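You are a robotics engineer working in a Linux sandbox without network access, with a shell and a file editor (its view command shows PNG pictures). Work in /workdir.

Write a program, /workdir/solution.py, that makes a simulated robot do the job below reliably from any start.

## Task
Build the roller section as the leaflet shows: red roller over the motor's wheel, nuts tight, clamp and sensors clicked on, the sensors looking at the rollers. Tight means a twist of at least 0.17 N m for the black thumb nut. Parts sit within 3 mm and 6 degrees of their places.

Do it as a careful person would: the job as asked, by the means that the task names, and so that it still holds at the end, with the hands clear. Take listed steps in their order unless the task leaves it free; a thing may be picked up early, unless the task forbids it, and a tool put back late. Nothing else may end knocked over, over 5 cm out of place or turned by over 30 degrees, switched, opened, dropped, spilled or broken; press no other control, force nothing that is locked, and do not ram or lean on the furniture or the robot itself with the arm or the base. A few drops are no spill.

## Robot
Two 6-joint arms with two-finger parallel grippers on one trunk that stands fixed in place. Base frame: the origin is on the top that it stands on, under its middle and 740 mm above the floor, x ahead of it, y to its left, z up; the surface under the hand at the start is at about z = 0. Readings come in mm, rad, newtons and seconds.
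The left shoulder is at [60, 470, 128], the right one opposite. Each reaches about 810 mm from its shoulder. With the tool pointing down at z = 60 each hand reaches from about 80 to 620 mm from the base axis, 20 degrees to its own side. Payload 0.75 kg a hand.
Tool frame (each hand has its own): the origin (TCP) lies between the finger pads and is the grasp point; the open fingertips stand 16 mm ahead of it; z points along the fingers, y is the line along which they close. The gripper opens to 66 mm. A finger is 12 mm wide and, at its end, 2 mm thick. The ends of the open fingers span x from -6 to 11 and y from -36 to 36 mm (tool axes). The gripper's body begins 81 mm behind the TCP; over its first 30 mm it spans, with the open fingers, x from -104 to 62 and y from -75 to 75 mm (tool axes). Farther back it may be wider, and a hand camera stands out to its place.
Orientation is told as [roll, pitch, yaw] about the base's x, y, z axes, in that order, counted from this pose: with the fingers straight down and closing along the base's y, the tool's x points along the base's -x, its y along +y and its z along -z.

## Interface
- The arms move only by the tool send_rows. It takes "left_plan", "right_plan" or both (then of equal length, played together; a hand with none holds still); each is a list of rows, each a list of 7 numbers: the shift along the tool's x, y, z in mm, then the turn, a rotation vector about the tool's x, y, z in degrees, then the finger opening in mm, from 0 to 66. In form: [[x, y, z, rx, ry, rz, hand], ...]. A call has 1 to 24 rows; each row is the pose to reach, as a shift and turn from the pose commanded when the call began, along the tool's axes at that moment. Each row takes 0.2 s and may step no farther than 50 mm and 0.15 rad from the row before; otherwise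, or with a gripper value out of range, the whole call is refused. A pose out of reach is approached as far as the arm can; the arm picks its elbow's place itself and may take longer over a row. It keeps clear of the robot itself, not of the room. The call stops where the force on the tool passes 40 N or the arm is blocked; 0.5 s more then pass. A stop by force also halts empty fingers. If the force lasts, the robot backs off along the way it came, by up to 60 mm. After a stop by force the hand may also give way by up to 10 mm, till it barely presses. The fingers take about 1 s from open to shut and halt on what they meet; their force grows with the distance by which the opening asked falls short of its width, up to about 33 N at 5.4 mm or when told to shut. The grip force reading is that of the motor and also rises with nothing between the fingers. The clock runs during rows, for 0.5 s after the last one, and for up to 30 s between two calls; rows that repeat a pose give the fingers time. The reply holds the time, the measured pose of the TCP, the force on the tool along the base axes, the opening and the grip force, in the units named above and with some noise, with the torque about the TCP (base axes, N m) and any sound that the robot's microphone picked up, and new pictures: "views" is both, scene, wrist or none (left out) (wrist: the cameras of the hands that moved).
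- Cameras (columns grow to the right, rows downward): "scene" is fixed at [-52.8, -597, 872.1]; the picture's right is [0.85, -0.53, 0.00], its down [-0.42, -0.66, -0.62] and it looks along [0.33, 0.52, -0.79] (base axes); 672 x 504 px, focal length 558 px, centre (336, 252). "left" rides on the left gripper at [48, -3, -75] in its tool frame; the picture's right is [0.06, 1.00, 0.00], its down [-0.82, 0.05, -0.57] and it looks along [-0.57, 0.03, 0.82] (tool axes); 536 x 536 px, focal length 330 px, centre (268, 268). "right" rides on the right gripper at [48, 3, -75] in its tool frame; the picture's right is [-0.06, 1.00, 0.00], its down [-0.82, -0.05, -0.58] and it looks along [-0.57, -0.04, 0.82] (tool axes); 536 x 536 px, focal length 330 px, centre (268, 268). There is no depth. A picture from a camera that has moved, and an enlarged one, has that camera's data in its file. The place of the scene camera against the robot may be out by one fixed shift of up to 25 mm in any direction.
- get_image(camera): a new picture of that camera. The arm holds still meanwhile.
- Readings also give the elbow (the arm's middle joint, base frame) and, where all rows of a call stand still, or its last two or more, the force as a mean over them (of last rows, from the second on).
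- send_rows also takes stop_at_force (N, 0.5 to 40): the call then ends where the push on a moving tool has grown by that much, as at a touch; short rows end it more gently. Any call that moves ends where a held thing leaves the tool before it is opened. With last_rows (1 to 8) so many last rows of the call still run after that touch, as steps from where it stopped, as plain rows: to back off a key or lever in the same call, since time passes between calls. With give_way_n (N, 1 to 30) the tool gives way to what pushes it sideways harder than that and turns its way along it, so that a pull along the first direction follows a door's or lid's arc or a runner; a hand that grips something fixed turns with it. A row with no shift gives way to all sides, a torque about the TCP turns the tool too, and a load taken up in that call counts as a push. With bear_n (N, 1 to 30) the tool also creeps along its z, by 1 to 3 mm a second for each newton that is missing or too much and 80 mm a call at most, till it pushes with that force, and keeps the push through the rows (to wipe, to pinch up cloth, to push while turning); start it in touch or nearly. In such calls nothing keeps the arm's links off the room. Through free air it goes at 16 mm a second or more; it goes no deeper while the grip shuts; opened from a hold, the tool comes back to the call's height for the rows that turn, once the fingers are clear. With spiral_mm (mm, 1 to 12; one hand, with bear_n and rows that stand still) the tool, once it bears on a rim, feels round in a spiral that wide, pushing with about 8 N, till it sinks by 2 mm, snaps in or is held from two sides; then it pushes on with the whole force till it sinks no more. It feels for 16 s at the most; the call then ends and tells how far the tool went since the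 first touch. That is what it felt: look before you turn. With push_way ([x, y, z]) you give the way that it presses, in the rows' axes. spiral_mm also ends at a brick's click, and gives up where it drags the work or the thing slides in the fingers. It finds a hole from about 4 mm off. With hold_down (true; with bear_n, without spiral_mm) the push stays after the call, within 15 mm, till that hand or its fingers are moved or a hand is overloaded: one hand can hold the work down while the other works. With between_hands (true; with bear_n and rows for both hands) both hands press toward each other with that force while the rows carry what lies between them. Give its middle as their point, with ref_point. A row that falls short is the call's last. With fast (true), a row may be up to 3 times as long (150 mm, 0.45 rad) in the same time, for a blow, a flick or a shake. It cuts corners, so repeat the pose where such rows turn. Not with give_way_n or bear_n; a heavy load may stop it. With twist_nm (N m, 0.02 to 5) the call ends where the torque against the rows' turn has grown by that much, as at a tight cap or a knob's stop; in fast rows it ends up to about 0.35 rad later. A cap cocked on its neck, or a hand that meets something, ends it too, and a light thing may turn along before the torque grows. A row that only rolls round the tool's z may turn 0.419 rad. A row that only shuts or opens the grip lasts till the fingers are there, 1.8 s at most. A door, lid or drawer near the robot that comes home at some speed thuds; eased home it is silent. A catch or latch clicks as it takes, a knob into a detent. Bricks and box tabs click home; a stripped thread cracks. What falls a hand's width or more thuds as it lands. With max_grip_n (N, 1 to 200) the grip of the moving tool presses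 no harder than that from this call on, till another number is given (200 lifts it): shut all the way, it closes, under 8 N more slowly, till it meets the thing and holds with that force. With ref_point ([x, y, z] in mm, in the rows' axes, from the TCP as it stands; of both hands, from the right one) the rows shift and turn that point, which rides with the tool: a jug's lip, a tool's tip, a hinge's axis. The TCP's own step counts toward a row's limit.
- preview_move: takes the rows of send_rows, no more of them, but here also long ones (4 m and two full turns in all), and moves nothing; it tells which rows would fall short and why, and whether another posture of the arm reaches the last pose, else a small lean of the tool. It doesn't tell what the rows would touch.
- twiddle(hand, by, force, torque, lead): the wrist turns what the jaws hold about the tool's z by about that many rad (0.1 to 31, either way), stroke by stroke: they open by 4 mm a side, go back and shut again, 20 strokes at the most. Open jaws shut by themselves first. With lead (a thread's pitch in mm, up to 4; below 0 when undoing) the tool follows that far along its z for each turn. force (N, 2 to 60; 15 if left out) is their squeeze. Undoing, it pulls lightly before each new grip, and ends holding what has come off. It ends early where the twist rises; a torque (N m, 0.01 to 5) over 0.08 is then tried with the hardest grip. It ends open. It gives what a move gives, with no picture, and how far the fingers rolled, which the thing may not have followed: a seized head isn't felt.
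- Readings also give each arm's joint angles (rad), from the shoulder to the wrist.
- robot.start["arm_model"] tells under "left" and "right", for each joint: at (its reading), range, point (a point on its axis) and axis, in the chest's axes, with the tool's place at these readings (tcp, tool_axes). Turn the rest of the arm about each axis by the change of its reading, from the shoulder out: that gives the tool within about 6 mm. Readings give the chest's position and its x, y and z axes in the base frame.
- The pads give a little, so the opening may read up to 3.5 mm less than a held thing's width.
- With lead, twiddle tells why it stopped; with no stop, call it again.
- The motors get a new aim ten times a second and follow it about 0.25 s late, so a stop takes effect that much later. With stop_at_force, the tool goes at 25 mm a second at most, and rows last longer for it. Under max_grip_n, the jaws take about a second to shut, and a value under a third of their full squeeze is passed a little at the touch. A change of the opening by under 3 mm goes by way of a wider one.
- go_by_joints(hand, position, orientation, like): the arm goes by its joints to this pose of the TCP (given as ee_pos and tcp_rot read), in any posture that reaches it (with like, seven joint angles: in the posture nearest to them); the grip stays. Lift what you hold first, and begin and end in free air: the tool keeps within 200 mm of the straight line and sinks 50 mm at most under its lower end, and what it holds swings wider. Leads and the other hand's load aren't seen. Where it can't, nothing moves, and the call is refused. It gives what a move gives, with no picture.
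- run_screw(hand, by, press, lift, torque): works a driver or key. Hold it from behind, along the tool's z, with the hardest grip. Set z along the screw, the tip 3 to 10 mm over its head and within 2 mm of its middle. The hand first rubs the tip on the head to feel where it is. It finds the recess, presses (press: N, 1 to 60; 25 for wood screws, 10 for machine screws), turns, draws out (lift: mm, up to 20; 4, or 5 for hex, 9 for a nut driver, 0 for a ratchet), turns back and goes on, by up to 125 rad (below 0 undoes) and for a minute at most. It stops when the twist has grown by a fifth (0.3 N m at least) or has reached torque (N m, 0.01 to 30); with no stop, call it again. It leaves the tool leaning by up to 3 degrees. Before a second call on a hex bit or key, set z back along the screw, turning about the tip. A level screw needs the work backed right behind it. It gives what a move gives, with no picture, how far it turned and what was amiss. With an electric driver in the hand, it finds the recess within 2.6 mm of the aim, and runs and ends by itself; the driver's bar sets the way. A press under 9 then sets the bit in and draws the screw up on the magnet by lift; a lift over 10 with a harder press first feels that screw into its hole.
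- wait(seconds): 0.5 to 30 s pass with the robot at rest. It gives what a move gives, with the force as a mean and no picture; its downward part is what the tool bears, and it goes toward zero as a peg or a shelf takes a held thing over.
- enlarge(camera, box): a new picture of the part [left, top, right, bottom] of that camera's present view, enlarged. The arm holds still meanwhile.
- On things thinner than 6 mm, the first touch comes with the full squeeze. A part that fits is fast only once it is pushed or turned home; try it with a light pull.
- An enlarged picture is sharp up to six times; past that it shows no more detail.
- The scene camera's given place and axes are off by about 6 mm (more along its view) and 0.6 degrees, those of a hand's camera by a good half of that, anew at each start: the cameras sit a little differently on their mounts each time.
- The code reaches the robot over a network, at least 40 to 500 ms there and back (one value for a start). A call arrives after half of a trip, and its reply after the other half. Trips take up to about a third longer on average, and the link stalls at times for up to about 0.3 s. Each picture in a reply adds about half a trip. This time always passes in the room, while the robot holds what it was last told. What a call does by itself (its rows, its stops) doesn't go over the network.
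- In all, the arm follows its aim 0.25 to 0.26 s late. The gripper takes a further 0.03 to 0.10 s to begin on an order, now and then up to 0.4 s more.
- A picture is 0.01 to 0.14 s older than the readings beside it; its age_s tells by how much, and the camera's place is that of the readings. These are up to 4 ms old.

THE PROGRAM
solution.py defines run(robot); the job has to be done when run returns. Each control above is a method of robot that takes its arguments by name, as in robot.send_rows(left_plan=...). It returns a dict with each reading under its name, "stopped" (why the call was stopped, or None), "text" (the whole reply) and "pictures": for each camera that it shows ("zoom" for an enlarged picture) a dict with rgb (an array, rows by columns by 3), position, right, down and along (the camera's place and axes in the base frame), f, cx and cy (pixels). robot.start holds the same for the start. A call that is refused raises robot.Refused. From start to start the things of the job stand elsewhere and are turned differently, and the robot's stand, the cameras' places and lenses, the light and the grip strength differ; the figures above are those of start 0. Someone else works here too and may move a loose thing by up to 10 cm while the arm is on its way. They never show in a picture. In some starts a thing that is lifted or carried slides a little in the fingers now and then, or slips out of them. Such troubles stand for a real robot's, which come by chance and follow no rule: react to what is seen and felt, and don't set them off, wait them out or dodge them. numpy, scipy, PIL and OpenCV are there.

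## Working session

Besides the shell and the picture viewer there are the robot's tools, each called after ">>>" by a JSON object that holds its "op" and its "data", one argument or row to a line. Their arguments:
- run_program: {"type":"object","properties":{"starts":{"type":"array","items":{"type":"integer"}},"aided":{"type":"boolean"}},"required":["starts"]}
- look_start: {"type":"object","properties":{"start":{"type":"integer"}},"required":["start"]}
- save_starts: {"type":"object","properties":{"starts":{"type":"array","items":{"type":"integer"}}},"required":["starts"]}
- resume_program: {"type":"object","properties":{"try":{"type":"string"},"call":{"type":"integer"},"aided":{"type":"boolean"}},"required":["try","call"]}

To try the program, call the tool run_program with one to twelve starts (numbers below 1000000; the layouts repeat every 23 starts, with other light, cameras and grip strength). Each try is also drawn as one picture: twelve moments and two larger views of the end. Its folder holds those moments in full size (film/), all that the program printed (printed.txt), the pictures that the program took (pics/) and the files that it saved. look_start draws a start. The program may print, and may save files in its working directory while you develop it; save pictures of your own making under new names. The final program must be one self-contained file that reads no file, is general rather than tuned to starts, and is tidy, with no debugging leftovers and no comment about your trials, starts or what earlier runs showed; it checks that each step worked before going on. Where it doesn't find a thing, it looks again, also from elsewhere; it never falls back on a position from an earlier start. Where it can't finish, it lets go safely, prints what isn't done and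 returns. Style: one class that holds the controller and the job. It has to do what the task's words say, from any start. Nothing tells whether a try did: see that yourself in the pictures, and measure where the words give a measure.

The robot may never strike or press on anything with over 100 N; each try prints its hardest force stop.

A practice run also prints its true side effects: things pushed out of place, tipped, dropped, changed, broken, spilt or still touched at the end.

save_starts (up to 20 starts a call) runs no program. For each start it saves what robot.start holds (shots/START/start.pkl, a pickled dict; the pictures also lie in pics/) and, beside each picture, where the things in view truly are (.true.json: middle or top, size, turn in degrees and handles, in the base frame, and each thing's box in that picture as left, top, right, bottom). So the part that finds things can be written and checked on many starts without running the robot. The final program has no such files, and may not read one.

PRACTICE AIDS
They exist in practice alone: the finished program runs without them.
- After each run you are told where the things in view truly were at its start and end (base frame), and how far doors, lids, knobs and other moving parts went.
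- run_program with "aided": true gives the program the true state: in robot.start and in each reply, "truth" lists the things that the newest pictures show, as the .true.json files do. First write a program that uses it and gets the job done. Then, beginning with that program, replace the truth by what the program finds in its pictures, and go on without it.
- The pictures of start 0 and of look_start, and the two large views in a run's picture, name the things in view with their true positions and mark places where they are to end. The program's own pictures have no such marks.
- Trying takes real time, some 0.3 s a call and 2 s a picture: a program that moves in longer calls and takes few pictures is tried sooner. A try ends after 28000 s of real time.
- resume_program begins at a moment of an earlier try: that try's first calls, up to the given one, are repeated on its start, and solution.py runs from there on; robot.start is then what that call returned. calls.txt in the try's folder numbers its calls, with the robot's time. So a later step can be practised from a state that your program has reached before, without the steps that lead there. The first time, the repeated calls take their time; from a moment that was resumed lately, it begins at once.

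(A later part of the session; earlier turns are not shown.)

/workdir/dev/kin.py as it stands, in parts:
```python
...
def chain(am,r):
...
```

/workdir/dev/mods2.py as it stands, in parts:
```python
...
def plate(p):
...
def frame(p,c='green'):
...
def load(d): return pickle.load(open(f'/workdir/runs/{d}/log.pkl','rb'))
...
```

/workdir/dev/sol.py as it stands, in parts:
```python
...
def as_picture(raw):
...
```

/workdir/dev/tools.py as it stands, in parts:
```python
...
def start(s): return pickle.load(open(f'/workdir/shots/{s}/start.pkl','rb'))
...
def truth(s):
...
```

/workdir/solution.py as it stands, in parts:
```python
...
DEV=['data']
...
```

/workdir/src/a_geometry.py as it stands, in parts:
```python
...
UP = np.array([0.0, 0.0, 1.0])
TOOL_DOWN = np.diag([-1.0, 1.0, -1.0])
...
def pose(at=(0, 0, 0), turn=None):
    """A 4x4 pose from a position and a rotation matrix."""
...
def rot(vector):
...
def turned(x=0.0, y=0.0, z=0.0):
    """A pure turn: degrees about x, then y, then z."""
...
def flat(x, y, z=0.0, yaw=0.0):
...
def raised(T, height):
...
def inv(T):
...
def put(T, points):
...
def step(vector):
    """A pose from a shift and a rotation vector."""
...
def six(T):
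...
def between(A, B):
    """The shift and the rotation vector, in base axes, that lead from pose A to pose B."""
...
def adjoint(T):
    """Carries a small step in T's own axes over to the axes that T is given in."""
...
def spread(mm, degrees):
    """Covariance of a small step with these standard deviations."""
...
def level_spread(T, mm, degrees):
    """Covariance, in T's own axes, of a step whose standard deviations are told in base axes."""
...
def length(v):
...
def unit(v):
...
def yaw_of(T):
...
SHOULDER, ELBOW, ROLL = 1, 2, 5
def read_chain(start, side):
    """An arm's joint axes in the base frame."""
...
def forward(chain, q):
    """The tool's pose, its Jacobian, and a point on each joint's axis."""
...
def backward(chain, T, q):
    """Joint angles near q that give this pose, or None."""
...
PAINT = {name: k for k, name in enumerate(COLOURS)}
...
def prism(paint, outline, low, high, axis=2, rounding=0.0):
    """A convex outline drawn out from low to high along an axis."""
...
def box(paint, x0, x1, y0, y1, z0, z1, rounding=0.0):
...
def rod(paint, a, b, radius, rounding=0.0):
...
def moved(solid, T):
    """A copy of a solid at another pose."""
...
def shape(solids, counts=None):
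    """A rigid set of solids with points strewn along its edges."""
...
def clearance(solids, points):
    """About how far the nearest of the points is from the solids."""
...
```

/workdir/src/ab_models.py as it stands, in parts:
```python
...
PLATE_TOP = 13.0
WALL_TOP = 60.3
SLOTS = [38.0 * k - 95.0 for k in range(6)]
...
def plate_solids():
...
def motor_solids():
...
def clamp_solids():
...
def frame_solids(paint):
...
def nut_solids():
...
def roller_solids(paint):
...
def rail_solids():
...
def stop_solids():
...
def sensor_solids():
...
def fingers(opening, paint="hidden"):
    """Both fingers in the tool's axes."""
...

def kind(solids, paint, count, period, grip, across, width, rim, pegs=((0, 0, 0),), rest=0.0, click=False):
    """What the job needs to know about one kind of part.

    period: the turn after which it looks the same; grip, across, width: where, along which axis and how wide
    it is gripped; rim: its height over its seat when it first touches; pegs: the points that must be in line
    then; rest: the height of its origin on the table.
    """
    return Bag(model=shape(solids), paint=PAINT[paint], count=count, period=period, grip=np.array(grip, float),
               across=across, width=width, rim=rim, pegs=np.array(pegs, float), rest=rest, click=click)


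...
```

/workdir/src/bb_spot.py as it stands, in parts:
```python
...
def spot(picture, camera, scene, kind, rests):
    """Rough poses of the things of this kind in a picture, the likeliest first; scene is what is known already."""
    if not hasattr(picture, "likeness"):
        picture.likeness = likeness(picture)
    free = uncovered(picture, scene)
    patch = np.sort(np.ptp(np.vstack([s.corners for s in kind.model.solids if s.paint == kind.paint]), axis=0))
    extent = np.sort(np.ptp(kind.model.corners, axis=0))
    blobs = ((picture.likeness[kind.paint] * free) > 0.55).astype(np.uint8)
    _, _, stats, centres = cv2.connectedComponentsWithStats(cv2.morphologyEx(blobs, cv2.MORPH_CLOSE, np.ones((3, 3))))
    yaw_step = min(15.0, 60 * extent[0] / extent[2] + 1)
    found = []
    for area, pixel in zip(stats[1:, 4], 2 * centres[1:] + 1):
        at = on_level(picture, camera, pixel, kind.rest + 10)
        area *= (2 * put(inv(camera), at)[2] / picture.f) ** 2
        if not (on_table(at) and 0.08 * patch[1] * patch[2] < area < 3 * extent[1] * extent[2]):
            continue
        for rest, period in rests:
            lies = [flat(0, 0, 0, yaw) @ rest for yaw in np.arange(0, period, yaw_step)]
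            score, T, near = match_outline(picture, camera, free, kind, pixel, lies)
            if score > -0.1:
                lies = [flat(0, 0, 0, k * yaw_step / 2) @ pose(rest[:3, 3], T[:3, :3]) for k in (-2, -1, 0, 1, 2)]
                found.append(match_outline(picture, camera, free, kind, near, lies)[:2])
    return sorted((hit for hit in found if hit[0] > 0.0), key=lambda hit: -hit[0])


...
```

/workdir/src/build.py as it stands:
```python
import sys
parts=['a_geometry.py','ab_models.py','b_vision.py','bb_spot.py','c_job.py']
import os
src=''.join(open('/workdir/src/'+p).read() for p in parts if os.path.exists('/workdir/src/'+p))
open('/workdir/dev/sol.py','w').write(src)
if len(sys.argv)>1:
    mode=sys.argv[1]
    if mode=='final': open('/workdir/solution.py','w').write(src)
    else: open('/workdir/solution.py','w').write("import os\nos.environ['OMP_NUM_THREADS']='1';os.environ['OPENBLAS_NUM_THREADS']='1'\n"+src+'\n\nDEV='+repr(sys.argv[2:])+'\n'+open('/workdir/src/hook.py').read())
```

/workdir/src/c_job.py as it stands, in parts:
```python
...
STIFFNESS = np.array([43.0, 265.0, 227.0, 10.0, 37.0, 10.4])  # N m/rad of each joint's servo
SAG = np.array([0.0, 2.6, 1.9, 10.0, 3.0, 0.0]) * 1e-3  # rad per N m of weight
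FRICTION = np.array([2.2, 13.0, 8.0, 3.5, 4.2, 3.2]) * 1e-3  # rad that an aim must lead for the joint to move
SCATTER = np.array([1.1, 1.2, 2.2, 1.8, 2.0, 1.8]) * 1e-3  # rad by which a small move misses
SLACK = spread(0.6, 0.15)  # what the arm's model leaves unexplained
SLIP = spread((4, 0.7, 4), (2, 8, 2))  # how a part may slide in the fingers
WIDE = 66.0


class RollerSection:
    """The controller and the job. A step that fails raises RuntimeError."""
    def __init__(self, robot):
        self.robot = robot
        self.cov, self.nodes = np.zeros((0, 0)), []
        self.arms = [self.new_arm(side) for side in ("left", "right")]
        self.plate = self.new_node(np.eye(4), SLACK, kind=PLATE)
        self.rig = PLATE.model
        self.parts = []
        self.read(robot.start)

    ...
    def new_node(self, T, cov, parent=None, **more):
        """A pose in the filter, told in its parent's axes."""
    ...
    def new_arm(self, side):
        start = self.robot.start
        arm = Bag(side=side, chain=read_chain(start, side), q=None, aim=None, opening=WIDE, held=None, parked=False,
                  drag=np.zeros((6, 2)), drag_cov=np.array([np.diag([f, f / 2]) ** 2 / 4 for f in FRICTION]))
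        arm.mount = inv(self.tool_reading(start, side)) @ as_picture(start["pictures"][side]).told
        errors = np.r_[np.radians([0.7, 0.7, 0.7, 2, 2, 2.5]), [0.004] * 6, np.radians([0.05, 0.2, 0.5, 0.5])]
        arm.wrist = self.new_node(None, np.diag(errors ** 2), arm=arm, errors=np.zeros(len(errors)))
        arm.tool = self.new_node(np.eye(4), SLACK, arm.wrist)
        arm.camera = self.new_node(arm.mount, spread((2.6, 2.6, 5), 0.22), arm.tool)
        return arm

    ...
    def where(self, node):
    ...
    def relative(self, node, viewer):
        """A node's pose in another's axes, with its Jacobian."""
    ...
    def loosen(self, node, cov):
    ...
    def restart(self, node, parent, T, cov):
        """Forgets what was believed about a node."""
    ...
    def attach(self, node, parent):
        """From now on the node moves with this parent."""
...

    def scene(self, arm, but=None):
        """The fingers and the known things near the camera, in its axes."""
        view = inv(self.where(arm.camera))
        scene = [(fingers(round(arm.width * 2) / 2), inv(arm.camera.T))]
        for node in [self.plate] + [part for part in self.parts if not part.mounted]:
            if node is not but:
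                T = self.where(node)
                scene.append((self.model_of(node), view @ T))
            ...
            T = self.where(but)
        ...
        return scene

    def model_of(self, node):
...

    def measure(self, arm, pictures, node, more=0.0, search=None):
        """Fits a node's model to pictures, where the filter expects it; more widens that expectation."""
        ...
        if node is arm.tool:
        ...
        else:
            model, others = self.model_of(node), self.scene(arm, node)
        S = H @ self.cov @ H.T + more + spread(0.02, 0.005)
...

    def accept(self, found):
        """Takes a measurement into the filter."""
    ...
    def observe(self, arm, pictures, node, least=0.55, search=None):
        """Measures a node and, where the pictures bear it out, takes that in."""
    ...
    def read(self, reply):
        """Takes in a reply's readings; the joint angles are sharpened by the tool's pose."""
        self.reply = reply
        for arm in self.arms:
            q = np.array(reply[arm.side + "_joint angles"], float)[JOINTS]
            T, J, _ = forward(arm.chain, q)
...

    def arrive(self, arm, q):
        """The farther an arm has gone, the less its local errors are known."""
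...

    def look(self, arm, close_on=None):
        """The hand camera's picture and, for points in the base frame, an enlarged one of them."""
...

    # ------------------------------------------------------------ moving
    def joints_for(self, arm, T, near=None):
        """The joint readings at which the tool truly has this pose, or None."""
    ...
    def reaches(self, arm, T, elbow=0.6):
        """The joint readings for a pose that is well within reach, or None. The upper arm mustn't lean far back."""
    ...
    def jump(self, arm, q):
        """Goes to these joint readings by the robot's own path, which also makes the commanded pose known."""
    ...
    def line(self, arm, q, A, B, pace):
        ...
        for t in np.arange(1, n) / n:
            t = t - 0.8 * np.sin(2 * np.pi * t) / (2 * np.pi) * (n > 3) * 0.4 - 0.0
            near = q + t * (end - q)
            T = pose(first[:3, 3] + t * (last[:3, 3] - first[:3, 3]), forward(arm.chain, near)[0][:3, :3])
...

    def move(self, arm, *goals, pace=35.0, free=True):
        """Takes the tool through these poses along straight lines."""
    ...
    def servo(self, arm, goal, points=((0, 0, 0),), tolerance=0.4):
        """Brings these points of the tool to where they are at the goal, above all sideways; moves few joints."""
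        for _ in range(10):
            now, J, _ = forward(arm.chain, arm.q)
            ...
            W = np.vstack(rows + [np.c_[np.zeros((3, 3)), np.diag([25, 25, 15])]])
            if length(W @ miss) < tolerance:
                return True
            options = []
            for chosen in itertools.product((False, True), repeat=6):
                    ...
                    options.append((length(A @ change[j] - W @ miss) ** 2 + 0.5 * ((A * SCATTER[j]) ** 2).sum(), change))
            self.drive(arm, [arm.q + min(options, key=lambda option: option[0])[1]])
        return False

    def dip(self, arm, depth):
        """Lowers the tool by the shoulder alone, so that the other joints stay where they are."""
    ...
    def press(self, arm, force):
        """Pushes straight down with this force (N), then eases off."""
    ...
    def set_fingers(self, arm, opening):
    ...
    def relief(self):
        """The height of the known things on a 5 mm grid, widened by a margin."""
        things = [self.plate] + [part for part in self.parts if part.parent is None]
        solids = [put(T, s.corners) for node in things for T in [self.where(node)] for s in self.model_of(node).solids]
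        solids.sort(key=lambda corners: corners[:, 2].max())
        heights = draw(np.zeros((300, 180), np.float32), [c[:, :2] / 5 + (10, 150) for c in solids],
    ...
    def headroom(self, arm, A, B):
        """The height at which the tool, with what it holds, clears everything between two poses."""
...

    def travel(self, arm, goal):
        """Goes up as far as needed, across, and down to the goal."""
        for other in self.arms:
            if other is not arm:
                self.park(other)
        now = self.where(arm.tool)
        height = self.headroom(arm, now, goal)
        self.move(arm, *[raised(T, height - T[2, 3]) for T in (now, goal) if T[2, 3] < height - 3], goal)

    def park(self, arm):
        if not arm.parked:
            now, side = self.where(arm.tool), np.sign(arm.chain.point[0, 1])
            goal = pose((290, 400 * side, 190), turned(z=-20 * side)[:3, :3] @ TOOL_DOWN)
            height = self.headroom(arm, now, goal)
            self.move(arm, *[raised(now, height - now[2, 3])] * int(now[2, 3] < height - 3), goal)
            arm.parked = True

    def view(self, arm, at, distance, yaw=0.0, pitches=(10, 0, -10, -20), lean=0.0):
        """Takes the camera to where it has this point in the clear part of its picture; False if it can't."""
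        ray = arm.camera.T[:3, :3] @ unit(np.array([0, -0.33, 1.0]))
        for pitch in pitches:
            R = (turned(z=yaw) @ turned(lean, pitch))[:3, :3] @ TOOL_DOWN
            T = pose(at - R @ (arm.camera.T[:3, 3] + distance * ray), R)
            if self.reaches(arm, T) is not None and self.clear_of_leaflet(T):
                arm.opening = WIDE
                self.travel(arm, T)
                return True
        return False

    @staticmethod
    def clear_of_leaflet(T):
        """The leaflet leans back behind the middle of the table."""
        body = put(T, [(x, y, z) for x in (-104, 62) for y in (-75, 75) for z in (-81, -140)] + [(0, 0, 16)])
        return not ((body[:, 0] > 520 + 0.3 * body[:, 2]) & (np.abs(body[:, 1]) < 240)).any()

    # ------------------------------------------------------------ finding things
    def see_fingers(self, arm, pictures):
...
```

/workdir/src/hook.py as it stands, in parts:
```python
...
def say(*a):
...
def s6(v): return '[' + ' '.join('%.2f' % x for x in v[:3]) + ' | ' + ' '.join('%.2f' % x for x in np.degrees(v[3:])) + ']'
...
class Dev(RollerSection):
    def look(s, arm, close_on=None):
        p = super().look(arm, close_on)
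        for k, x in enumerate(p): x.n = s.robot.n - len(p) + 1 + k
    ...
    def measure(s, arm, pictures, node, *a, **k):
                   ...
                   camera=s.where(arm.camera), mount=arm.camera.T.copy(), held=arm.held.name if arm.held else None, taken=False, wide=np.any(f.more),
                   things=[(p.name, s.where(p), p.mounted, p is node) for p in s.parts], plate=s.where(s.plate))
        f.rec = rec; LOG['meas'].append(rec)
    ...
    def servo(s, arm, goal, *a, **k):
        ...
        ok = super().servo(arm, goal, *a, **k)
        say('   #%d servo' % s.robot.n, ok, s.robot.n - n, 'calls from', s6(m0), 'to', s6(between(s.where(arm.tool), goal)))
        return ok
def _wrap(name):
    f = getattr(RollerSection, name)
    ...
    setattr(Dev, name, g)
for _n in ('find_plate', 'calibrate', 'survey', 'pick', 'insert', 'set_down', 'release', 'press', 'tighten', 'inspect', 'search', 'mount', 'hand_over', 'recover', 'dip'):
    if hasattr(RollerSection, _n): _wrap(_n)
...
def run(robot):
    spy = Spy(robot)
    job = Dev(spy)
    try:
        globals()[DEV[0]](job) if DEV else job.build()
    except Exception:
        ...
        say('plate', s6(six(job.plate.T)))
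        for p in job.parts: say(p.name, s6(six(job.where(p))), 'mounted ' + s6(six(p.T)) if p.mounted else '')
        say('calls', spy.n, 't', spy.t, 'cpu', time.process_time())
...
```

```bash
cd /workdir/src; python - <<'EOF'
s=open('ab_models.py').read()
a=s.index('def kind(')
s=s[:a]+'''def kind(solids, paint, count, period, tip, across, width, rim, pegs=(0, 0), leans=(0,), spins=(0,), rest=0.0, click=False):
    """What the job needs to know about one kind of part.

    paint: the colour to look for; period: the turn after which it looks the same; tip, across, width: where the
    fingertips go, the axis that they close along and how wide it is there; rim: its height over its seat when it
    first touches; pegs: this point and its opposite must be in line then; leans, spins: the tilts that the hand may
    have about the closing line, and about the part's own y; rest: the height of its origin on the table.
    """
    grasps = [turned(y=spin) @ pose(tip + UP * 5 * abs(np.sin(np.radians(lean)))) @ turned(z=flip + 90 * (across == "x"))
              @ turned(y=lean) @ pose(turn=TOOL_DOWN) @ pose(-FINGERTIP)
              for flip in (0, 180) for lean in leans for spin in spins]
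    turns = [turned(y=spin, z=yaw) for yaw in range(0, 360, period) for spin in spins]
    return Bag(model=shape(solids), paint=PAINT[paint], count=count, period=period, grasps=grasps, turns=turns, width=width,
               rim=rim, pegs=np.outer((-1, 1), np.r_[pegs, 0.0]), rest=rest, click=click)


FINGERTIP = np.array([3.0, 0.0, 16.0])
TILTS = (0, -8, 8, -16, 16, -24, 24, -32, 32)
PLATE = kind(plate_solids(), "plate", 1, 360, (0, 0, 0), "y", 0, 0, rest=PLATE_TOP)
TRAY = shape([box("tray", -25, 25, -42, 42, 0, 3.9)])
KINDS = {
    "pink frame": kind(frame_solids("pink"), "pink", 1, 180, (0, 0, 40), "y", 8, 17, (160, 0), TILTS),
    "green frame": kind(frame_solids("green"), "green", 1, 180, (0, 0, 40), "y", 8, 17, (160, 0), TILTS),
    "rail": kind(rail_solids(), "purple", 2, 180, (0, 0, 3), "y", 12, 8.7, (76, 0), TILTS),
    "stop": kind(stop_solids(), "yellow", 2, 180, (0, 0, 5), "x", 14, 8.7, (0, 35), TILTS),
    "red roller": kind(roller_solids("red"), "red", 1, 180, (0, 0, -6), "x", 22, 13, (0, 35), spins=TILTS, rest=15),
    "clamp": kind(clamp_solids(), "pink", 1, 180, (0, 0, 18), "y", 44, 7.5, (0, 18), click=True),
    "sensor": kind(sensor_solids(), "white", 2, 360, (0, 0, 10), "x", 26, 10, (8, 0), click=True),
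    "motor": kind(motor_solids(), "gear", 1, 360, (13, 0, 9), "y", 24, 5, (25, 0)),
    "steel roller": kind(roller_solids("steel"), "steel", 5, 180, (0, 0, -6), "x", 22, 13, (0, 35), spins=TILTS, rest=15),
    "nut": kind(nut_solids(), "black", 4, 30, (0, 0, 6), "y", 24.5, 11.5),
}

# The leaflet's steps: the part, its seat on the plate, and the frames that carry it.
BOTH = ("pink frame", "green frame")
STEPS = ([("motor", flat(-76, 0), ()), ("clamp", flat(-44.2, 0), ()),
          ("green frame", flat(0, 35), ()), ("pink frame", flat(0, -35), ())]
         + [("nut", flat(x, y, 5.5), ()) for x in (160, -160) for y in (35, -35)]
         + [("red roller" if x == SLOTS[0] else "steel roller", flat(x, 0, 52.3), BOTH) for x in SLOTS[::-1]]
         + [("rail", flat(0, 35, WALL_TOP), BOTH[1:]), ("rail", flat(0, -35, WALL_TOP), BOTH[:1])]
         + [("stop", flat(x, 0, WALL_TOP), BOTH) for x in (116, -116)]
         + [("sensor", flat(x, 64, 58), ()) for x in (76, -76)])

# The hands keep off the table, the walls, the leaflet's stand, the camera mast and the arms' feet.
KEEP_OFF = [box("mat", -200, 900, -900, 900, -50, 0), box("mat", 735, 900, -900, 900, 0, 900),
            box("mat", -200, 900, 625, 900, 0, 900), rod("mat", (0, 0, 0), (0, 0, 900), 55),
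            prism("mat", [(503, 0), (640, 260), (700, 0)], -235, 235, 1)]
KEEP_OFF += [rod("mat", (60, y, 0), (60, y, top), radius) for y in (-470, 470) for top, radius in ((22, 105), (150, 65))]


def hand_points(opening):
    """Points on the outside of the gripper, in the tool's axes."""
    finger = [(x, s * (opening / 2 + y), z) for s in (-1, 1) for z in np.linspace(16, -50, 9)
              for x in (7.8 + 0.23 * (16 - z), 3, -2.1 - 0.33 * (16 - z)) for y in (0.5, 2 + 0.36 * (16 - z))]
    body = [(x * u, y * v, z) for x, y in ((25, 75), (62, 25), (104, 25)) for u in (-1, 1) for v in (-1, 1)
            for z in (-78, -115, -150) if x * u < 100]
    return np.array(finger + body)


'''
open('ab_models.py','w').write(s)

s=open('c_job.py').read()
i=s.index('    # ------------------------------------------------------------ moving')
j=s.index('    # ------------------------------------------------------------ finding things')
open('c1_belief.py','w').write(s[:i]); open('c2_move.py','w').write(s[i:j])
import os; os.rename('c_job.py','/workdir/dev/old_c_job.py')
s=open('build.py').read().replace("'c_job.py'","'c1_belief.py','c2_move.py','c3_find.py','c4_job.py'"); open('build.py','w').write(s)

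s=open('c1_belief.py').read()
s=s.replace('''        self.plate = self.new_node(np.eye(4), SLACK, kind=PLATE)
        self.rig = PLATE.model
        self.parts = []
''','''        self.plate = self.new_node(np.eye(4), SLACK, name="plate", kind=PLATE, known=False)
        self.parts = [self.new_node(np.eye(4), SLACK, name=name, kind=kind, known=False, seat=None)
                      for name, kind in KINDS.items() for _ in range(kind.count)]
        self.sounds, self.done = "", 0
''')
a=s.index('    def scene('); b=s.index('    def measure(')
s=s[:a]+'''    def things(self):
        return [node for node in [self.plate] + self.parts if node.known]

    def loose(self, name=None):
        """The known parts that lie about."""
        return [part for part in self.parts if part.known and part.parent is None and name in (None, part.name)]

    def scene(self, arm, but=None):
        """The fingers and the known things, in the axes of the arm's camera. Rollers lie on a dark tray."""
        view = inv(self.where(arm.camera))
        scene = [(fingers(round(arm.width * 2) / 2), inv(arm.camera.T))]
        scene += [(node.kind.model, view @ self.where(node)) for node in self.things() if node is not but]
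        for part in self.loose():
            if part.kind.rest and abs(part.T[2, 3] - part.kind.rest) < 2.5:
                scene.append((TRAY, view @ flat(*part.T[:2, 3], 0, yaw_of(part.T @ turned(z=90)) - 90)))
        return scene

'''+s[b:]
s=s.replace("model, others = self.model_of(node), self.scene(arm, node)","model, others = node.kind.model, self.scene(arm, node)")
a=s.index('    def look(')
s=s[:a]+'''    def look(self, arm):
        """A new picture of the hand's camera."""
        picture = as_picture(self.robot.get_image(camera=arm.side)["pictures"][arm.side])
        q = backward(arm.chain, picture.told @ inv(arm.mount), arm.q)
        self.arrive(arm, arm.q if q is None else q)
        return [picture]

'''
s=s.replace('''        self.reply = reply
        for arm in self.arms:''','''        self.reply = reply
        self.sounds += reply.get("text", "")
        for arm in self.arms:''')
s=s.replace("FRICTION = np.array([2.2, 13.0, 8.0, 3.5, 4.2, 3.2])","FRICTION = np.array([2.2, 10.0, 6.6, 2.5, 3.0, 2.9])")
s=s.replace("SAG = np.array([0.0, 2.6, 1.9,","SAG = np.array([0.0, 2.45, 1.9,")
open('c1_belief.py','w').write(s)

s=open('c2_move.py').read()
s=s.replace("            t = t - 0.8 * np.sin(2 * np.pi * t) / (2 * np.pi) * (n > 3) * 0.4 - 0.0\n","            t -= 0.05 * np.sin(2 * np.pi * t)\n")
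s=s.replace('''        things = [self.plate] + [part for part in self.parts if part.parent is None]
        solids = [put(T, s.corners) for node in things for T in [self.where(node)] for s in self.model_of(node).solids]
''','''        things = [node for node in self.things() if all(node is not arm.held for arm in self.arms)]
        solids = [put(T, s.corners) for node in things for T in [self.where(node)] for s in node.kind.model.solids]
''')
a=s.index('    def travel(')
s=s[:a]+'''    def travel(self, arm, goal):
        """Goes up as far as needed, across, and down to the goal; the strip with the leaflet is left the short way."""
        for other in self.arms:
            if other is not arm:
                self.park(other)
        way = [self.where(arm.tool), goal]
        if length(way[0][:2, 3] - goal[:2, 3]) > 80:
            way[1:1] = [pose((440 - T[0, 3], 0, 0)) @ T for T in way if T[0, 3] > 500]
        height = max(self.headroom(arm, A, B) for A, B in zip(way, way[1:]))
        high = [raised(T, max(0, height - T[2, 3])) for T in way]
        path = high[int(way[0][2, 3] > height - 3):-1] + high[-1:] * int(goal[2, 3] < height - 3) + [goal]
        self.move(arm, *path)

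    def park(self, arm):
        if not arm.parked:
            side, arm.parked = np.sign(arm.chain.point[0, 1]), True
            others = [other.parked for other in self.arms]
            for other in self.arms:
                other.parked = True
            self.travel(arm, pose((290, 400 * side, 190), turned(z=-20 * side)[:3, :3] @ TOOL_DOWN))
            for other, parked in zip(self.arms, others):
                other.parked = parked

    def view(self, arm, at, distance, yaw=0.0, pitches=(10, 0, -10, -20, -30), lean=0.0):
        """Takes the camera to where it has this point in the clear part of its picture; False if it can't."""
        ray = arm.camera.T[:3, :3] @ unit(np.array([0, -0.33, 1.0]))
        for pitch in pitches:
            R = (turned(z=yaw) @ turned(lean, pitch))[:3, :3] @ TOOL_DOWN
            T = pose(at - R @ (arm.camera.T[:3, 3] + distance * ray), R)
            if self.reaches(arm, T) is not None and clearance(KEEP_OFF, put(T, hand_points(WIDE))) > 15:
                arm.opening = WIDE
                self.travel(arm, T)
                return True
        return False

'''
a=s.index('    def travel('); b=s.index('    def view(')
s=s[:a]+'''    def route(self, arm, goal):
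        """Poses that lead up as far as needed, across, and down to the goal, keeping wide of the leaflet."""
        way = [self.where(arm.tool), goal]
        if length(way[0][:2, 3] - goal[:2, 3]) > 80:
            way[1:1] = [pose((440 - T[0, 3], 0, 0)) @ T for T in way if T[0, 3] > 500]
        height = max(self.headroom(arm, A, B) for A, B in zip(way, way[1:]))
        high = [raised(T, max(0, height - T[2, 3])) for T in way]
        return high[int(way[0][2, 3] > height - 3):-1] + high[-1:] * int(goal[2, 3] < height - 3) + [goal]

    def travel(self, arm, goal):
        """Takes an arm to the goal, with the other one out of its way."""
        for other in self.arms:
            if other is not arm:
                self.park(other)
        self.move(arm, *self.route(arm, goal))

    def park(self, arm):
        if not arm.parked:
            goal = flat(290, 400 * arm.sign, 190, -20 * arm.sign) @ pose(turn=TOOL_DOWN)
            self.move(arm, *self.route(arm, goal))
            arm.parked = True

'''+s[b:]
open('c2_move.py','w').write(s)
s=open('c1_belief.py').read()
s=s.replace('arm = Bag(side=side, chain=read_chain(start, side), q=None, aim=None, opening=WIDE, held=None, parked=False,\n                  drag=','arm = Bag(side=side, sign=1 if side == "left" else -1, chain=read_chain(start, side), q=None, aim=None,\n                  opening=WIDE, held=None, parked=False, drag=')
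open('c1_belief.py','w').write(s)
EOF
cat > c3_find.py <<'EOF'
    # ------------------------------------------------------------ finding things
    def see_fingers(self, arm, pictures):
        """The fingers' edges tell where the camera sits on the hand."""
        return self.observe(arm, pictures, arm.tool, 0.65)

    def find_plate(self):
        arm = self.arms[0]
        for at in ((300, 30, 0), (300, 130, 0), (300, -40, 0), (200, 30, 0), (400, 100, 0)):
            if not self.view(arm, np.array(at, float), 330, -10):
                continue
            pictures = self.look(arm)
            for _, T in spot(pictures[0], self.where(arm.camera), self.scene(arm), PLATE, [flat(0, 0, PLATE_TOP)])[:3]:
                self.restart(self.plate, None, T, spread((60, 60, 0.1), (0.02, 0.02, 10)))
                if self.observe(arm, pictures, self.plate, 0.75, spread(8, 3)):
                    self.plate.known = True
                    return
        raise RuntimeError("the plate wasn't found")

    def calibrate(self, arm):
        """Looks at the plate from several sides, which shows the arm's errors."""
        good = 0
        for along, distance, yaw, pitch, lean in ((40, 300, 10, 0, 0), (90, 210, 25, -5, -15), (110, 190, 0, 15, 10),
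                                                  (60, 200, 90, 0, 0), (80, 230, 120, -20, 0), (90, 190, -60, 0, 0),
                                                  (130, 170, -90, 0, 15), (20, 170, 10, 0, -15)):
            at = put(self.where(self.plate), (-arm.sign * along, 0, 0))
            if self.view(arm, at, distance, -arm.sign * yaw, (pitch, pitch - 10, pitch + 10), arm.sign * lean):
                pictures = self.look(arm)
                if good in (0, 4):
                    self.see_fingers(arm, pictures)
                good += self.observe(arm, pictures, self.plate, 0.7)
        if good < 4:
            raise RuntimeError(f"the {arm.side} camera doesn't make out the plate")

    def lay(self, part, T, mm=4.0, degrees=5.0):
        """Takes a part to lie loose at about this pose."""
        self.restart(part, None, T, level_spread(T, (mm, mm, 2 if part.kind.rest else 0.3), (0.2, 0.2, degrees)))
        part.known = True

    def in_sight(self, arm, picture, part):
        T = self.relative(part, arm.camera)[0]
        return in_sight(picture, part.kind.model, T, self.scene(arm, part))

    def notice(self, arm, pictures, names):
        """Adds the parts of these kinds that a picture shows and that aren't known yet."""
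        camera = self.where(arm.camera)
        for name in names:
            kind, missing = KINDS[name], [part for part in self.parts if part.name == name and not part.known]
            for _, T in spot(pictures[0], camera, self.scene(arm), kind, [flat(0, 0, kind.rest)]) if missing else []:
                if missing and all(length(self.where(part)[:3, 3] - T[:3, 3]) > 15 for part in self.things()):
                    part = missing[-1]
                    self.lay(part, T)
                    found = self.measure(arm, pictures, part) if self.in_sight(arm, pictures[0], part) > 0.75 else None
                    part.known = bool(found) and found.support > 0.64 and found.count > 8
                    if part.known:
                        self.lay(missing.pop(), camera @ found.T)

    def review(self, arm, pictures):
        """Forgets the loose parts that a picture should show but doesn't, and looks for them."""
        for part in self.loose():
            if self.in_sight(arm, pictures[0], part) > 0.75:
                self.lay(part, part.T)
                part.known = self.observe(arm, pictures, part, 0.5)
        self.notice(arm, pictures, KINDS)

    def search(self, names, places):
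        """Looks at one place after the other, until all parts of these kinds are known."""
        for x, y, yaw in places:
            if all(part.known for part in self.parts if part.name in names):
                break
            arm = self.arms[int(y < 0)]
            if self.view(arm, np.array([x, y, 0.0]), 320, -arm.sign * yaw):
                self.notice(arm, self.look(arm), names)

    def survey(self):
        for sign in (-1, 1):
            self.search(KINDS, [(x, sign * y, yaw) for x, y, yaw in PLACES[:4]])
        self.search(KINDS, [(x, sign * y, yaw) for sign in (1, -1) for x, y, yaw in PLACES[4:]])

EOF
cat > c4_job.py <<'EOF'
    # ------------------------------------------------------------ choosing a way
    def obstacles(self, near, but):
        """The solids that a hand at this point has to keep off."""
        placed = [(node, self.where(node)) for node in self.things() if node is not but]
        solids = [moved(s, T) for node, T in placed if length(T[:2, 3] - near[:2]) < 300 for s in node.kind.model.solids]
        return KEEP_OFF[1:] + [s for s in solids if length(np.clip(near, s.corners.min(0), s.corners.max(0)) - near) < 110]

    def effort(self, arm, T, kind, obstacles):
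        """How awkward it is to have the tool at this pose, and above it; infinite if it can't be."""
        tilt = np.degrees(np.arccos(np.clip(-T[2, 2], -1, 1)))
        high = raised(T, max(50, 60 + np.ptp(kind.model.corners[:, 2]) - T[2, 3]))
        if tilt > 33 or length(put(high, (0, 0, -200)) - arm.chain.point[SHOULDER]) > 640:
            return np.inf
        joints = [self.reaches(arm, P, elbow) for P, elbow in ((T, 0.6), (high, 0.45))]
        if any(q is None for q in joints):
            return np.inf
        room = clearance(obstacles, put(T, hand_points(kind.width + PLAY)))
        return tilt / 20 + 0.2 * joints[0][ROLL] ** 2 + 6 * max(0, 1.1 - joints[0][ELBOW]) ** 2 + 4 * np.exp(-room / 5)

    def ways(self, parts, seat, arms):
        """Ways for one hand to take one of these loose parts to a seat, the best first."""
        kind, ways = parts[0].kind, []
        around = [self.obstacles(T[:3, 3], parts[0] if T is seat else part) for part, T in
                  [(part, part.T) for part in parts] + [(None, seat)]]
        for arm in arms:
            taking = functools.cache(lambda k, key: self.effort(arm, np.reshape(key, (4, 4)), kind, around[k]))
            for grasp in kind.grasps:
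                placing = self.effort(arm, seat @ grasp, kind, around[-1])
                for (k, part), turn in itertools.product(enumerate(parts), kind.turns) if placing < np.inf else []:
                    T = part.T @ turn @ grasp
                    if not kind.rest or T[2, 2] < -0.98:
                        cost = placing + taking(k, tuple(T.round(3).ravel()))
                        ways += [Bag(cost=cost, arm=arm, part=part, turn=turn, grasp=grasp)] * int(cost < np.inf)
        return sorted(ways, key=lambda way: way.cost)

    def relay(self, parts, seat):
        """A way to put one of these parts down where the other hand can take it on to its seat, and that spot."""
        kind, best = parts[0].kind, (np.inf, None, None)
        size = length(kind.model.corners[:, :2]).max()
        spots = [np.array([x, y, 20.0]) for x in (175, 150) for y in (0, 60, -60, 120, -120)]
        spots.sort(key=lambda at: -min(40, clearance(self.obstacles(at, None), at[None] - UP * 12) - size))
        for yaw in range(-90, -90 + kind.period, 30):
            spot = flat(*spots[0][:2], kind.rest, yaw)
            onward = self.ways([Bag(kind=kind, T=spot)], seat, self.arms)
            ways = self.ways(parts, spot, self.arms) if onward else []
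            if ways and ways[0].cost + onward[0].cost < best[0]:
                best = ways[0].cost + onward[0].cost, ways[0], spot
        return best

    # ------------------------------------------------------------ handling parts
    def pick(self, way):
        """Grips a loose part. False if it no longer lies where it was seen."""
        arm, part, grasp = way.arm, way.part, way.grasp
        kind, seen = part.kind, part.T @ way.turn
        self.lay(part, seen)
        goal = lambda height: raised(self.where(part) @ grasp, height)
        top = put(seen, kind.model.corners)[:, 2].max() - put(goal(0), FINGERTIP)[2]
        arm.opening = WIDE
        self.travel(arm, goal(top + 35))
        pictures = self.look(arm)
        self.review(arm, pictures)
        if not part.known or length(between(seen, part.T)[:3]) > 25 or not self.observe(arm, pictures, part, 0.5):
            return False
        arm.opening = min(WIDE, kind.width + PLAY)
        for height in (top + 5, 0):
            self.move(arm, goal(height), pace=15)
            if not self.observe(arm, self.look(arm), part, 0.45):
                self.move(arm, goal(top + 35), pace=15)
                return False
        self.servo(arm, goal(0), tolerance=0.8)
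        self.set_fingers(arm, 0)
        if not kind.width - 4.5 < arm.width < kind.width + 2:
            raise RuntimeError(f"the {part.name} isn't gripped as it should be")
        off = six(self.relative(part, arm.tool)[0] @ grasp) * (1, 0, 1, 0, 1, 0)
        carry = adjoint(grasp)
        self.restart(part, arm.tool, step(off) @ inv(grasp), carry @ GRIP @ carry.T)
        arm.held = part
        return True

    def track(self, arm, pictures):
        """Measures how the held part sits in the fingers, and whether it has slid."""
        part = arm.held
        carry = adjoint(inv(part.T))
        firm, slid = (self.measure(arm, pictures, part, more) for more in (0.0, carry @ SLIP @ carry.T))
        far = slid.move @ np.linalg.solve(firm.S + slid.cov, slid.move) > 20
        found = slid if far and slid.support > firm.support else firm
        if found.support > 0.4:
            self.accept(found)
        return found.support > 0.4

    def sight(self, arm, guides):
        """Looks at the held part and at what it goes onto."""
        pictures = self.look(arm)
        seen = [self.observe(arm, pictures, node) for node in [self.plate] + guides]
        if not any(seen):
            raise RuntimeError("the plate can't be made out")
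        if not self.track(arm, pictures):
            raise RuntimeError(f"the {arm.held.name} can't be made out in the fingers")

    def seat_pose(self, kind, seat, guides):
        """Where a seat is in the base frame, given how the frames that carry it have come to sit."""
        pegs = put(seat, kind.pegs)
        if guides:
            nearest = [min(guides, key=lambda frame: abs(frame.seat[1, 3] - peg[1])) for peg in pegs]
            shifts = np.array([put(frame.T @ inv(frame.seat), peg) - peg for frame, peg in zip(nearest, pegs)])
            span = pegs[1] - pegs[0]
            yaw = np.degrees(np.cross(span, shifts[1] - shifts[0])[2] / (span @ span))
            seat = seat @ flat(*shifts.mean(0)[:2], 0, yaw)
        return self.where(self.plate) @ seat

    def insert(self, arm, seat, guides):
        """Lines the held part up over its seat and lowers it in."""
        part, kind = arm.held, arm.held.kind
        aside = 4 * np.sign(seat[1, 3]) * ("frame" in part.name)
        goal = lambda height, y=0.0: self.seat_pose(kind, seat, guides) @ pose((0, y, height)) @ inv(part.T)
        misses = lambda: put(self.where(part), kind.pegs) - put(self.seat_pose(kind, seat, guides), kind.pegs)
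        self.travel(arm, goal(kind.rim + 26, aside))
        self.sight(arm, guides)
        self.move(arm, goal(kind.rim + GAP + 1, aside), pace=12)
        for attempt in range(4):
            for _ in range(4):
                self.sight(arm, guides)
                if not self.servo(arm, self.before_dip(arm, goal(kind.rim), GAP), put(part.T, kind.pegs), 0.3):
                    break
            self.dip(arm, GAP + 4)
            self.sight(arm, guides)
            if misses()[:, 2].max() < kind.rim - 1.5:
                break
            self.move(arm, goal(kind.rim + GAP + 2), pace=8, free=False)
        else:
            raise RuntimeError(f"the {part.name} doesn't go onto its seat")
        self.move(arm, goal(0), pace=5, free=False)
        self.sounds = ""
        self.press(arm, 20 if kind.click else 6)
        self.sight(arm, guides)
        if misses()[:, 2].max() > 1.5:
            raise RuntimeError(f"the {part.name} doesn't go all the way down")

    def release(self, arm, parent):
        """Opens the fingers and lifts them clear of the part."""
        part = arm.held
        self.attach(part, parent)
        self.loosen(part, spread(0.7, 0.7))
        arm.held = None
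        self.set_fingers(arm, min(WIDE, part.kind.width + PLAY - 2))
        self.move(arm, raised(self.where(arm.tool), 30), pace=10)

    def set_down(self, arm, spot):
        """Puts the held part on the table."""
        part = arm.held
        goal = lambda height: raised(spot, height) @ inv(part.T)
        self.travel(arm, goal(12))
        pictures = self.look(arm)
        self.track(arm, pictures)
        self.move(arm, goal(-1), pace=5, free=False)
        self.release(arm, None)
        self.lay(part, flat(*part.T[:2, 3], part.kind.rest, yaw_of(part.T)))

    def inspect(self, arm, part):
        """Checks that a part sits in its place."""
        arm.opening = WIDE
        self.move(arm, raised(self.where(arm.tool), 25))
        pictures = self.look(arm)
        self.observe(arm, pictures, self.plate)
        if not self.observe(arm, pictures, part, 0.5):
            raise RuntimeError(f"the {part.name} isn't seen in its place")
        off = put(part.T, part.kind.model.corners) - put(part.seat, part.kind.model.corners)
        if np.abs(off).max() > 2.5:
            raise RuntimeError(f"the {part.name} doesn't sit right")

    def fetch(self, name, seat):
        """Gets a part of this kind into a hand that can take it to the seat, if need be by way of the table."""
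        for _ in range(8):
            if not self.loose(name):
                self.search([name], [(x, sign * y, yaw) for sign in (-1, 1) for x, y, yaw in PLACES])
            if not self.loose(name):
                raise RuntimeError(f"no {name} is found")
            ways, spot = self.ways(self.loose(name), seat, self.arms), None
            if not ways or ways[0].cost > 8:
                cost, way, spot = self.relay(self.loose(name), seat)
                ways, spot = (ways, None) if ways and ways[0].cost < cost + 4 else ([way], spot)
            if ways[0] is None:
                raise RuntimeError(f"the {name} is out of reach")
            if self.pick(ways[0]):
                if spot is None:
                    return ways[0].arm
                self.set_down(ways[0].arm, spot)
        raise RuntimeError(f"the {name} can't be picked up")

    def mount(self, name, seat, carriers):
        guides = [part for part in self.parts if part.name in carriers]
        arm = self.fetch(name, self.seat_pose(KINDS[name], seat, guides))
        part = arm.held
        self.insert(arm, seat, guides)
        part.seat = seat
        self.release(arm, self.plate)
        self.inspect(arm, part)

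    def prepare(self):
        for arm in self.arms:
            self.see_fingers(arm, [as_picture(self.robot.start["pictures"][arm.side])])
            self.jump(arm, self.joints_for(arm, raised(self.where(arm.tool), 5)))
        self.find_plate()
        for arm in self.arms:
            self.calibrate(arm)
        self.survey()

    def build(self):
        self.prepare()
        for name, seat, carriers in STEPS:
            self.mount(name, seat, carriers)


def run(robot):
    RollerSection(robot).build()
EOF
python - <<'EOF'
s=open('/workdir/src/c1_belief.py').read()
s=s.replace("WIDE = 66.0\n",'''GRIP = spread((0.8, 0.4, 0.8), (1.0, 0.7, 0.5))  # how a part may shift as the fingers shut
WIDE, PLAY, GAP = 66.0, 12.0, 2.5  # the widest opening, that to spare around a part, the height of the last look
PLACES = [(460, 210, 0), (530, 400, 0), (350, 350, 0), (200, 300, 0), (290, 250, 90), (290, 420, 30), (420, 330, 60),
          (600, 330, 0), (170, 200, 60), (170, 40, 0), (450, 60, 0), (420, 500, 0)]  # where to look: x, y and yaw
''')
open('/workdir/src/c1_belief.py','w').write(s)
s=open('/workdir/src/c2_move.py').read()
s=s.replace('''        """Brings these points of the tool to where they are at the goal, above all sideways; moves few joints."""
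        for _ in range(10):''','''        """Brings these points of the tool to where they are at the goal, above all sideways, by few joints.

        Returns the number of moves that it took.
        """
        for count in range(10):''')
s=s.replace("            if length(W @ miss) < tolerance:\n                return True\n","            if length(W @ miss) < tolerance:\n                break\n")
s=s.replace("key=lambda option: option[0])[1]])\n        return False\n","key=lambda option: option[0])[1]])\n        return count\n")
s=s.replace('''    def dip(self, arm, depth):''','''    def before_dip(self, arm, T, depth):
        """The pose from which a dip of this depth leads to T."""
        swing = forward(arm.chain, arm.q)[1][:, SHOULDER]
        swing *= depth / swing[2]
        return pose(T[:3, 3] + swing[:3], rot(swing[3:]) @ T[:3, :3])

    def dip(self, arm, depth):''')
open('/workdir/src/c2_move.py','w').write(s)
s=open('/workdir/src/bb_spot.py').read()
s=s.replace("for rest, period in rests:","for rest in rests:").replace("np.arange(0, period, yaw_step)","np.arange(0, kind.period, yaw_step)")
open('/workdir/src/bb_spot.py','w').write(s)
EOF
grep -n "def servo" -A22 c2_move.py | head -40
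```

```text
96:    def servo(self, arm, goal, points=((0, 0, 0),), tolerance=0.4):
97-        """Brings these points of the tool to where they are at the goal, above all sideways, by few joints.
98-
99-        Returns the number of moves that it took.
100-        """
101-        for count in range(10):
102-            now, J, _ = forward(arm.chain, arm.q)
103-            miss = between(self.where(arm.tool), goal)
104-            arms = np.asarray(points, float) @ goal[:3, :3].T
105-            rows = [np.c_[np.eye(3), -skew(r)] * np.array([[1], [1], [0.35]]) / np.sqrt(len(arms)) for r in arms]
106-            W = np.vstack(rows + [np.c_[np.zeros((3, 3)), np.diag([25, 25, 15])]])
107-            if length(W @ miss) < tolerance:
108-                break
109-            options = []
110-            for chosen in itertools.product((False, True), repeat=6):
111-                j = np.flatnonzero(chosen)
112-                if len(j):
113-                    A, change = W @ J[:, j], np.zeros(6)
114-                    change[j] = np.linalg.lstsq(A, W @ miss, rcond=None)[0]
115-                    options.append((length(A @ change[j] - W @ miss) ** 2 + 0.5 * ((A * SCATTER[j]) ** 2).sum(), change))
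116-            self.drive(arm, [arm.q + min(options, key=lambda option: option[0])[1]])
117-        return count
118-
```

```bash
cd /workdir/src; python - <<'EOF'
s=open('hook.py').read()
s=s.replace('''    def look(s, arm, close_on=None):
        p = super().look(arm, close_on)''','''    def look(s, arm):
        p = super().look(arm)''')
s=s.replace("things=[(p.name, s.where(p), p.mounted, p is node) for p in s.parts], plate=s.where(s.plate))","things=[(p.name, s.where(p), p.parent is s.plate, p is node) for p in s.parts if p.known], plate=s.where(s.plate))")
s=s.replace("say('   #%d servo' % s.robot.n, ok, s.robot.n - n, 'calls from'","say('   #%d servo' % s.robot.n, s.robot.n - n, 'calls from'")
s=s.replace("for p in job.parts: say(p.name, s6(six(job.where(p))), 'mounted ' + s6(six(p.T)) if p.mounted else '')","for p in job.parts: say(p.name, p.known, s6(six(job.where(p))), 'mounted ' + s6(six(inv(p.seat) @ p.T)) if p.seat is not None else '')")
s=s.replace('''def _wrap(name):''','''    def mount(s, *a, **k):
        state = {a: b for a, b in vars(s).items() if a not in ('robot', 'reply')}
        pickle.dump(state, open('state_%d.pkl' % s.done, 'wb'))
        say('==== step', s.done, a[0], 'call', s.robot.n)
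        super().mount(*a, **k)
    def set_fingers(s, arm, opening):
        super().set_fingers(arm, opening)
        say('   #%d fingers' % s.robot.n, opening, '->', arm.width, s.reply[arm.side + '_finger_force'])
    def sight(s, arm, guides):
        super().sight(arm, guides)
        say('   held in plate', s6(six(inv(s.where(s.plate)) @ s.where(arm.held))), 'F', s.reply[arm.side + '_ft_force'], 'w', arm.width)
    def pick(s, way):
        say('#%d t=%.0f cpu=%.0f pick' % (s.robot.n, s.robot.t, time.process_time()), way.arm.side, way.part.name, 'cost %.2f' % way.cost, s6(between(pose(turn=TOOL_DOWN), way.part.T @ way.turn @ way.grasp)))
        ok = super().pick(way)
        say('   picked', ok)
        return ok
def _wrap(name):''')
s=s.replace("'survey', 'pick', 'insert'","'survey', 'insert'").replace("'search', 'mount', 'hand_over'","'search', 'relay'")
s=s.replace('''    job = Dev(spy)
''','''    if len(DEV) > 1 and DEV[1].endswith('.pkl'):
        job = Dev.__new__(Dev); vars(job).update(pickle.load(open(DEV.pop(1), 'rb'))); job.robot = spy
        for p in job.parts: p.kind = KINDS[p.name]
        job.plate.kind = PLATE; job.reply = robot.start
    else: job = Dev(spy)
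''')
s=s.replace("globals()[DEV[0]](job) if DEV","globals()[DEV[0]](job, *DEV[1:]) if DEV")
open('hook.py','w').write(s)
EOF
cat > experiments.py <<'EOF'
def steps(job, last):
    if not job.plate.known: job.prepare()
    while job.done < int(last):
        job.mount(*STEPS[job.done]); job.done += 1
    pickle.dump({a: b for a, b in vars(job).items() if a not in ('robot', 'reply')}, open('state_%d.pkl' % job.done, 'wb'))
EOF
python build.py dev steps 4; cd ../dev; cat > plan_test.py <<'EOF'
from tools import *
class R: pass
for s in [int(a) for a in sys.argv[1:]]:
    r=R(); r.start=start(s); job=RollerSection(r)
    job.plate.known=True; job.plate.T=flat(308,40,13,-90)
    for n,T in truth(s):
        p=[p for p in job.parts if p.name==n and not p.known][0]; job.lay(p,T)
    for name,seat,car in STEPS:
        if not job.loose(name): continue
        t0=time.time(); S=job.plate.T@seat
        ways=job.ways(job.loose(name),S,job.arms); txt=''
        if ways:
            w=ways[0]; T=w.part.T@w.turn@w.grasp; U=S@w.grasp
            txt='%s cost %.1f pick tilt %.0f q %s place tilt %.0f q %s'%(w.arm.side,w.cost,np.degrees(np.arccos(-T[2,2]-1e-9)),job.reaches(w.arm,T)[[1,2,5]],np.degrees(np.arccos(-U[2,2]-1e-9)),job.reaches(w.arm,U)[[1,2,5]])
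        if not ways or ways[0].cost>8:
            c,w2,sp=job.relay(job.loose(name),S); txt+=' RELAY %.1f %s'%(c,None if sp is None else (sp[:2,3],round(yaw_of(sp))))
            if not ways: w=w2
        print(s,name,txt,'%.1fs'%(time.time()-t0))
        if w: w.part.parent=job.plate; w.part.T=seat
EOF
python plan_test.py 0 6
```

```text
0 motor  RELAY 2.1 (array([150.,   0.]), -90) 2.2s
0 clamp  RELAY 0.8 (array([175.,   0.]), -90) 1.2s
0 green frame right cost 1.6 pick tilt 8 q [ 0.57  1.31 -0.98] place tilt 8 q [ 0.82  0.82 -0.54] 0.6s
0 pink frame left cost 1.0 pick tilt 0 q [ 0.59  1.28 -0.98] place tilt 0 q [ 0.51  1.38 -0.46] 0.8s
0 nut right cost 1.2 pick tilt 0 q [ 0.3   1.89 -0.55] place tilt 0 q [ 0.45  1.58 -0.68] 0.5s
0 nut right cost 1.3 pick tilt 0 q [ 0.41  1.72 -0.83] place tilt 0 q [ 0.33  1.77 -0.54] 0.2s
0 steel roller left cost 1.4 pick tilt 0 q [-0.3   2.63  0.06] place tilt 16 q [0.68 1.07 1.03] 1.1s
0 steel roller left cost 1.7 pick tilt 0 q [-0.28  2.62 -0.21] place tilt 8 q [0.65 1.12 1.05] 1.1s
0 steel roller left cost 1.7 pick tilt 0 q [-0.27  2.61  0.32] place tilt 0 q [0.61 1.17 1.06] 1.0s
0 steel roller left cost 1.8 pick tilt 0 q [ 0.02  2.29 -0.13] place tilt 0 q [0.5  1.37 1.02] 0.8s
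0 steel roller left cost 1.8 pick tilt 0 q [0.03 2.28 0.21] place tilt 0 q [0.39 1.54 0.98] 0.5s
0 red roller left cost 1.6 pick tilt 0 q [0.01 2.3  0.04] place tilt 0 q [0.3  1.69 0.93] 0.5s
0 rail left cost 1.3 pick tilt 0 q [0.06 2.26 0.6 ] place tilt 0 q [ 0.61  1.12 -0.58] 1.2s
0 rail right cost 2.0 pick tilt 0 q [0.31 1.89 0.95] place tilt 0 q [ 0.79  0.79 -0.39] 1.0s
0 stop right cost 2.3 pick tilt 0 q [0.49 1.59 0.29] place tilt 0 q [0.43 1.42 1.  ] 0.8s
0 stop left cost 2.2 pick tilt 0 q [ 0.45  1.66 -0.14] place tilt 0 q [0.22 1.74 0.9 ] 0.6s
6 motor  RELAY 2.0 (array([150.,   0.]), -90) 2.4s
6 clamp  RELAY 1.0 (array([175.,   0.]), -90) 1.4s
6 green frame right cost 1.6 pick tilt 8 q [ 0.61  1.25 -0.97] place tilt 8 q [ 0.82  0.82 -0.54] 0.6s
6 pink frame left cost 0.3 pick tilt 0 q [ 0.5   1.44 -1.07] place tilt 0 q [ 0.51  1.38 -0.46] 0.9s
6 nut right cost 1.2 pick tilt 0 q [ 0.35  1.81 -0.05] place tilt 0 q [ 0.45  1.58 -0.68] 0.6s
6 nut right cost 5.0 pick tilt 0 q [0.64 1.32 2.11] place tilt 0 q [ 0.33  1.77 -0.54] 0.3s
6 steel roller left cost 1.4 pick tilt 0 q [-0.3   2.63  0.01] place tilt 16 q [0.68 1.07 1.03] 1.2s
6 steel roller left cost 1.9 pick tilt 0 q [0.01 2.3  0.01] place tilt 8 q [0.65 1.12 1.05] 1.0s
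6 steel roller left cost 1.8 pick tilt 0 q [ 0.06  2.24 -0.33] place tilt 0 q [0.61 1.17 1.06] 1.0s
6 steel roller left cost 1.8 pick tilt 0 q [-0.28  2.61 -0.26] place tilt 0 q [0.5  1.37 1.02] 0.6s
6 steel roller left cost 1.7 pick tilt 0 q [-0.22  2.56 -0.48] place tilt 0 q [0.39 1.54 0.98] 0.5s
6 red roller left cost 1.6 pick tilt 0 q [ 0.02  2.28 -0.17] place tilt 0 q [0.3  1.69 0.93] 0.5s
6 rail left cost 1.4 pick tilt 0 q [0.13 2.17 0.72] place tilt 0 q [ 0.61  1.12 -0.58] 1.2s
6 rail right cost 1.7 pick tilt 0 q [0.21 2.04 0.7 ] place tilt 0 q [ 0.79  0.79 -0.39] 0.9s
6 stop right cost 2.9 pick tilt 0 q [0.9  0.84 0.8 ] place tilt 0 q [0.43 1.42 1.  ] 0.7s
6 stop left cost 2.3 pick tilt 0 q [0.72 1.17 0.8 ] place tilt 0 q [0.22 1.73 0.9 ] 0.6s
```

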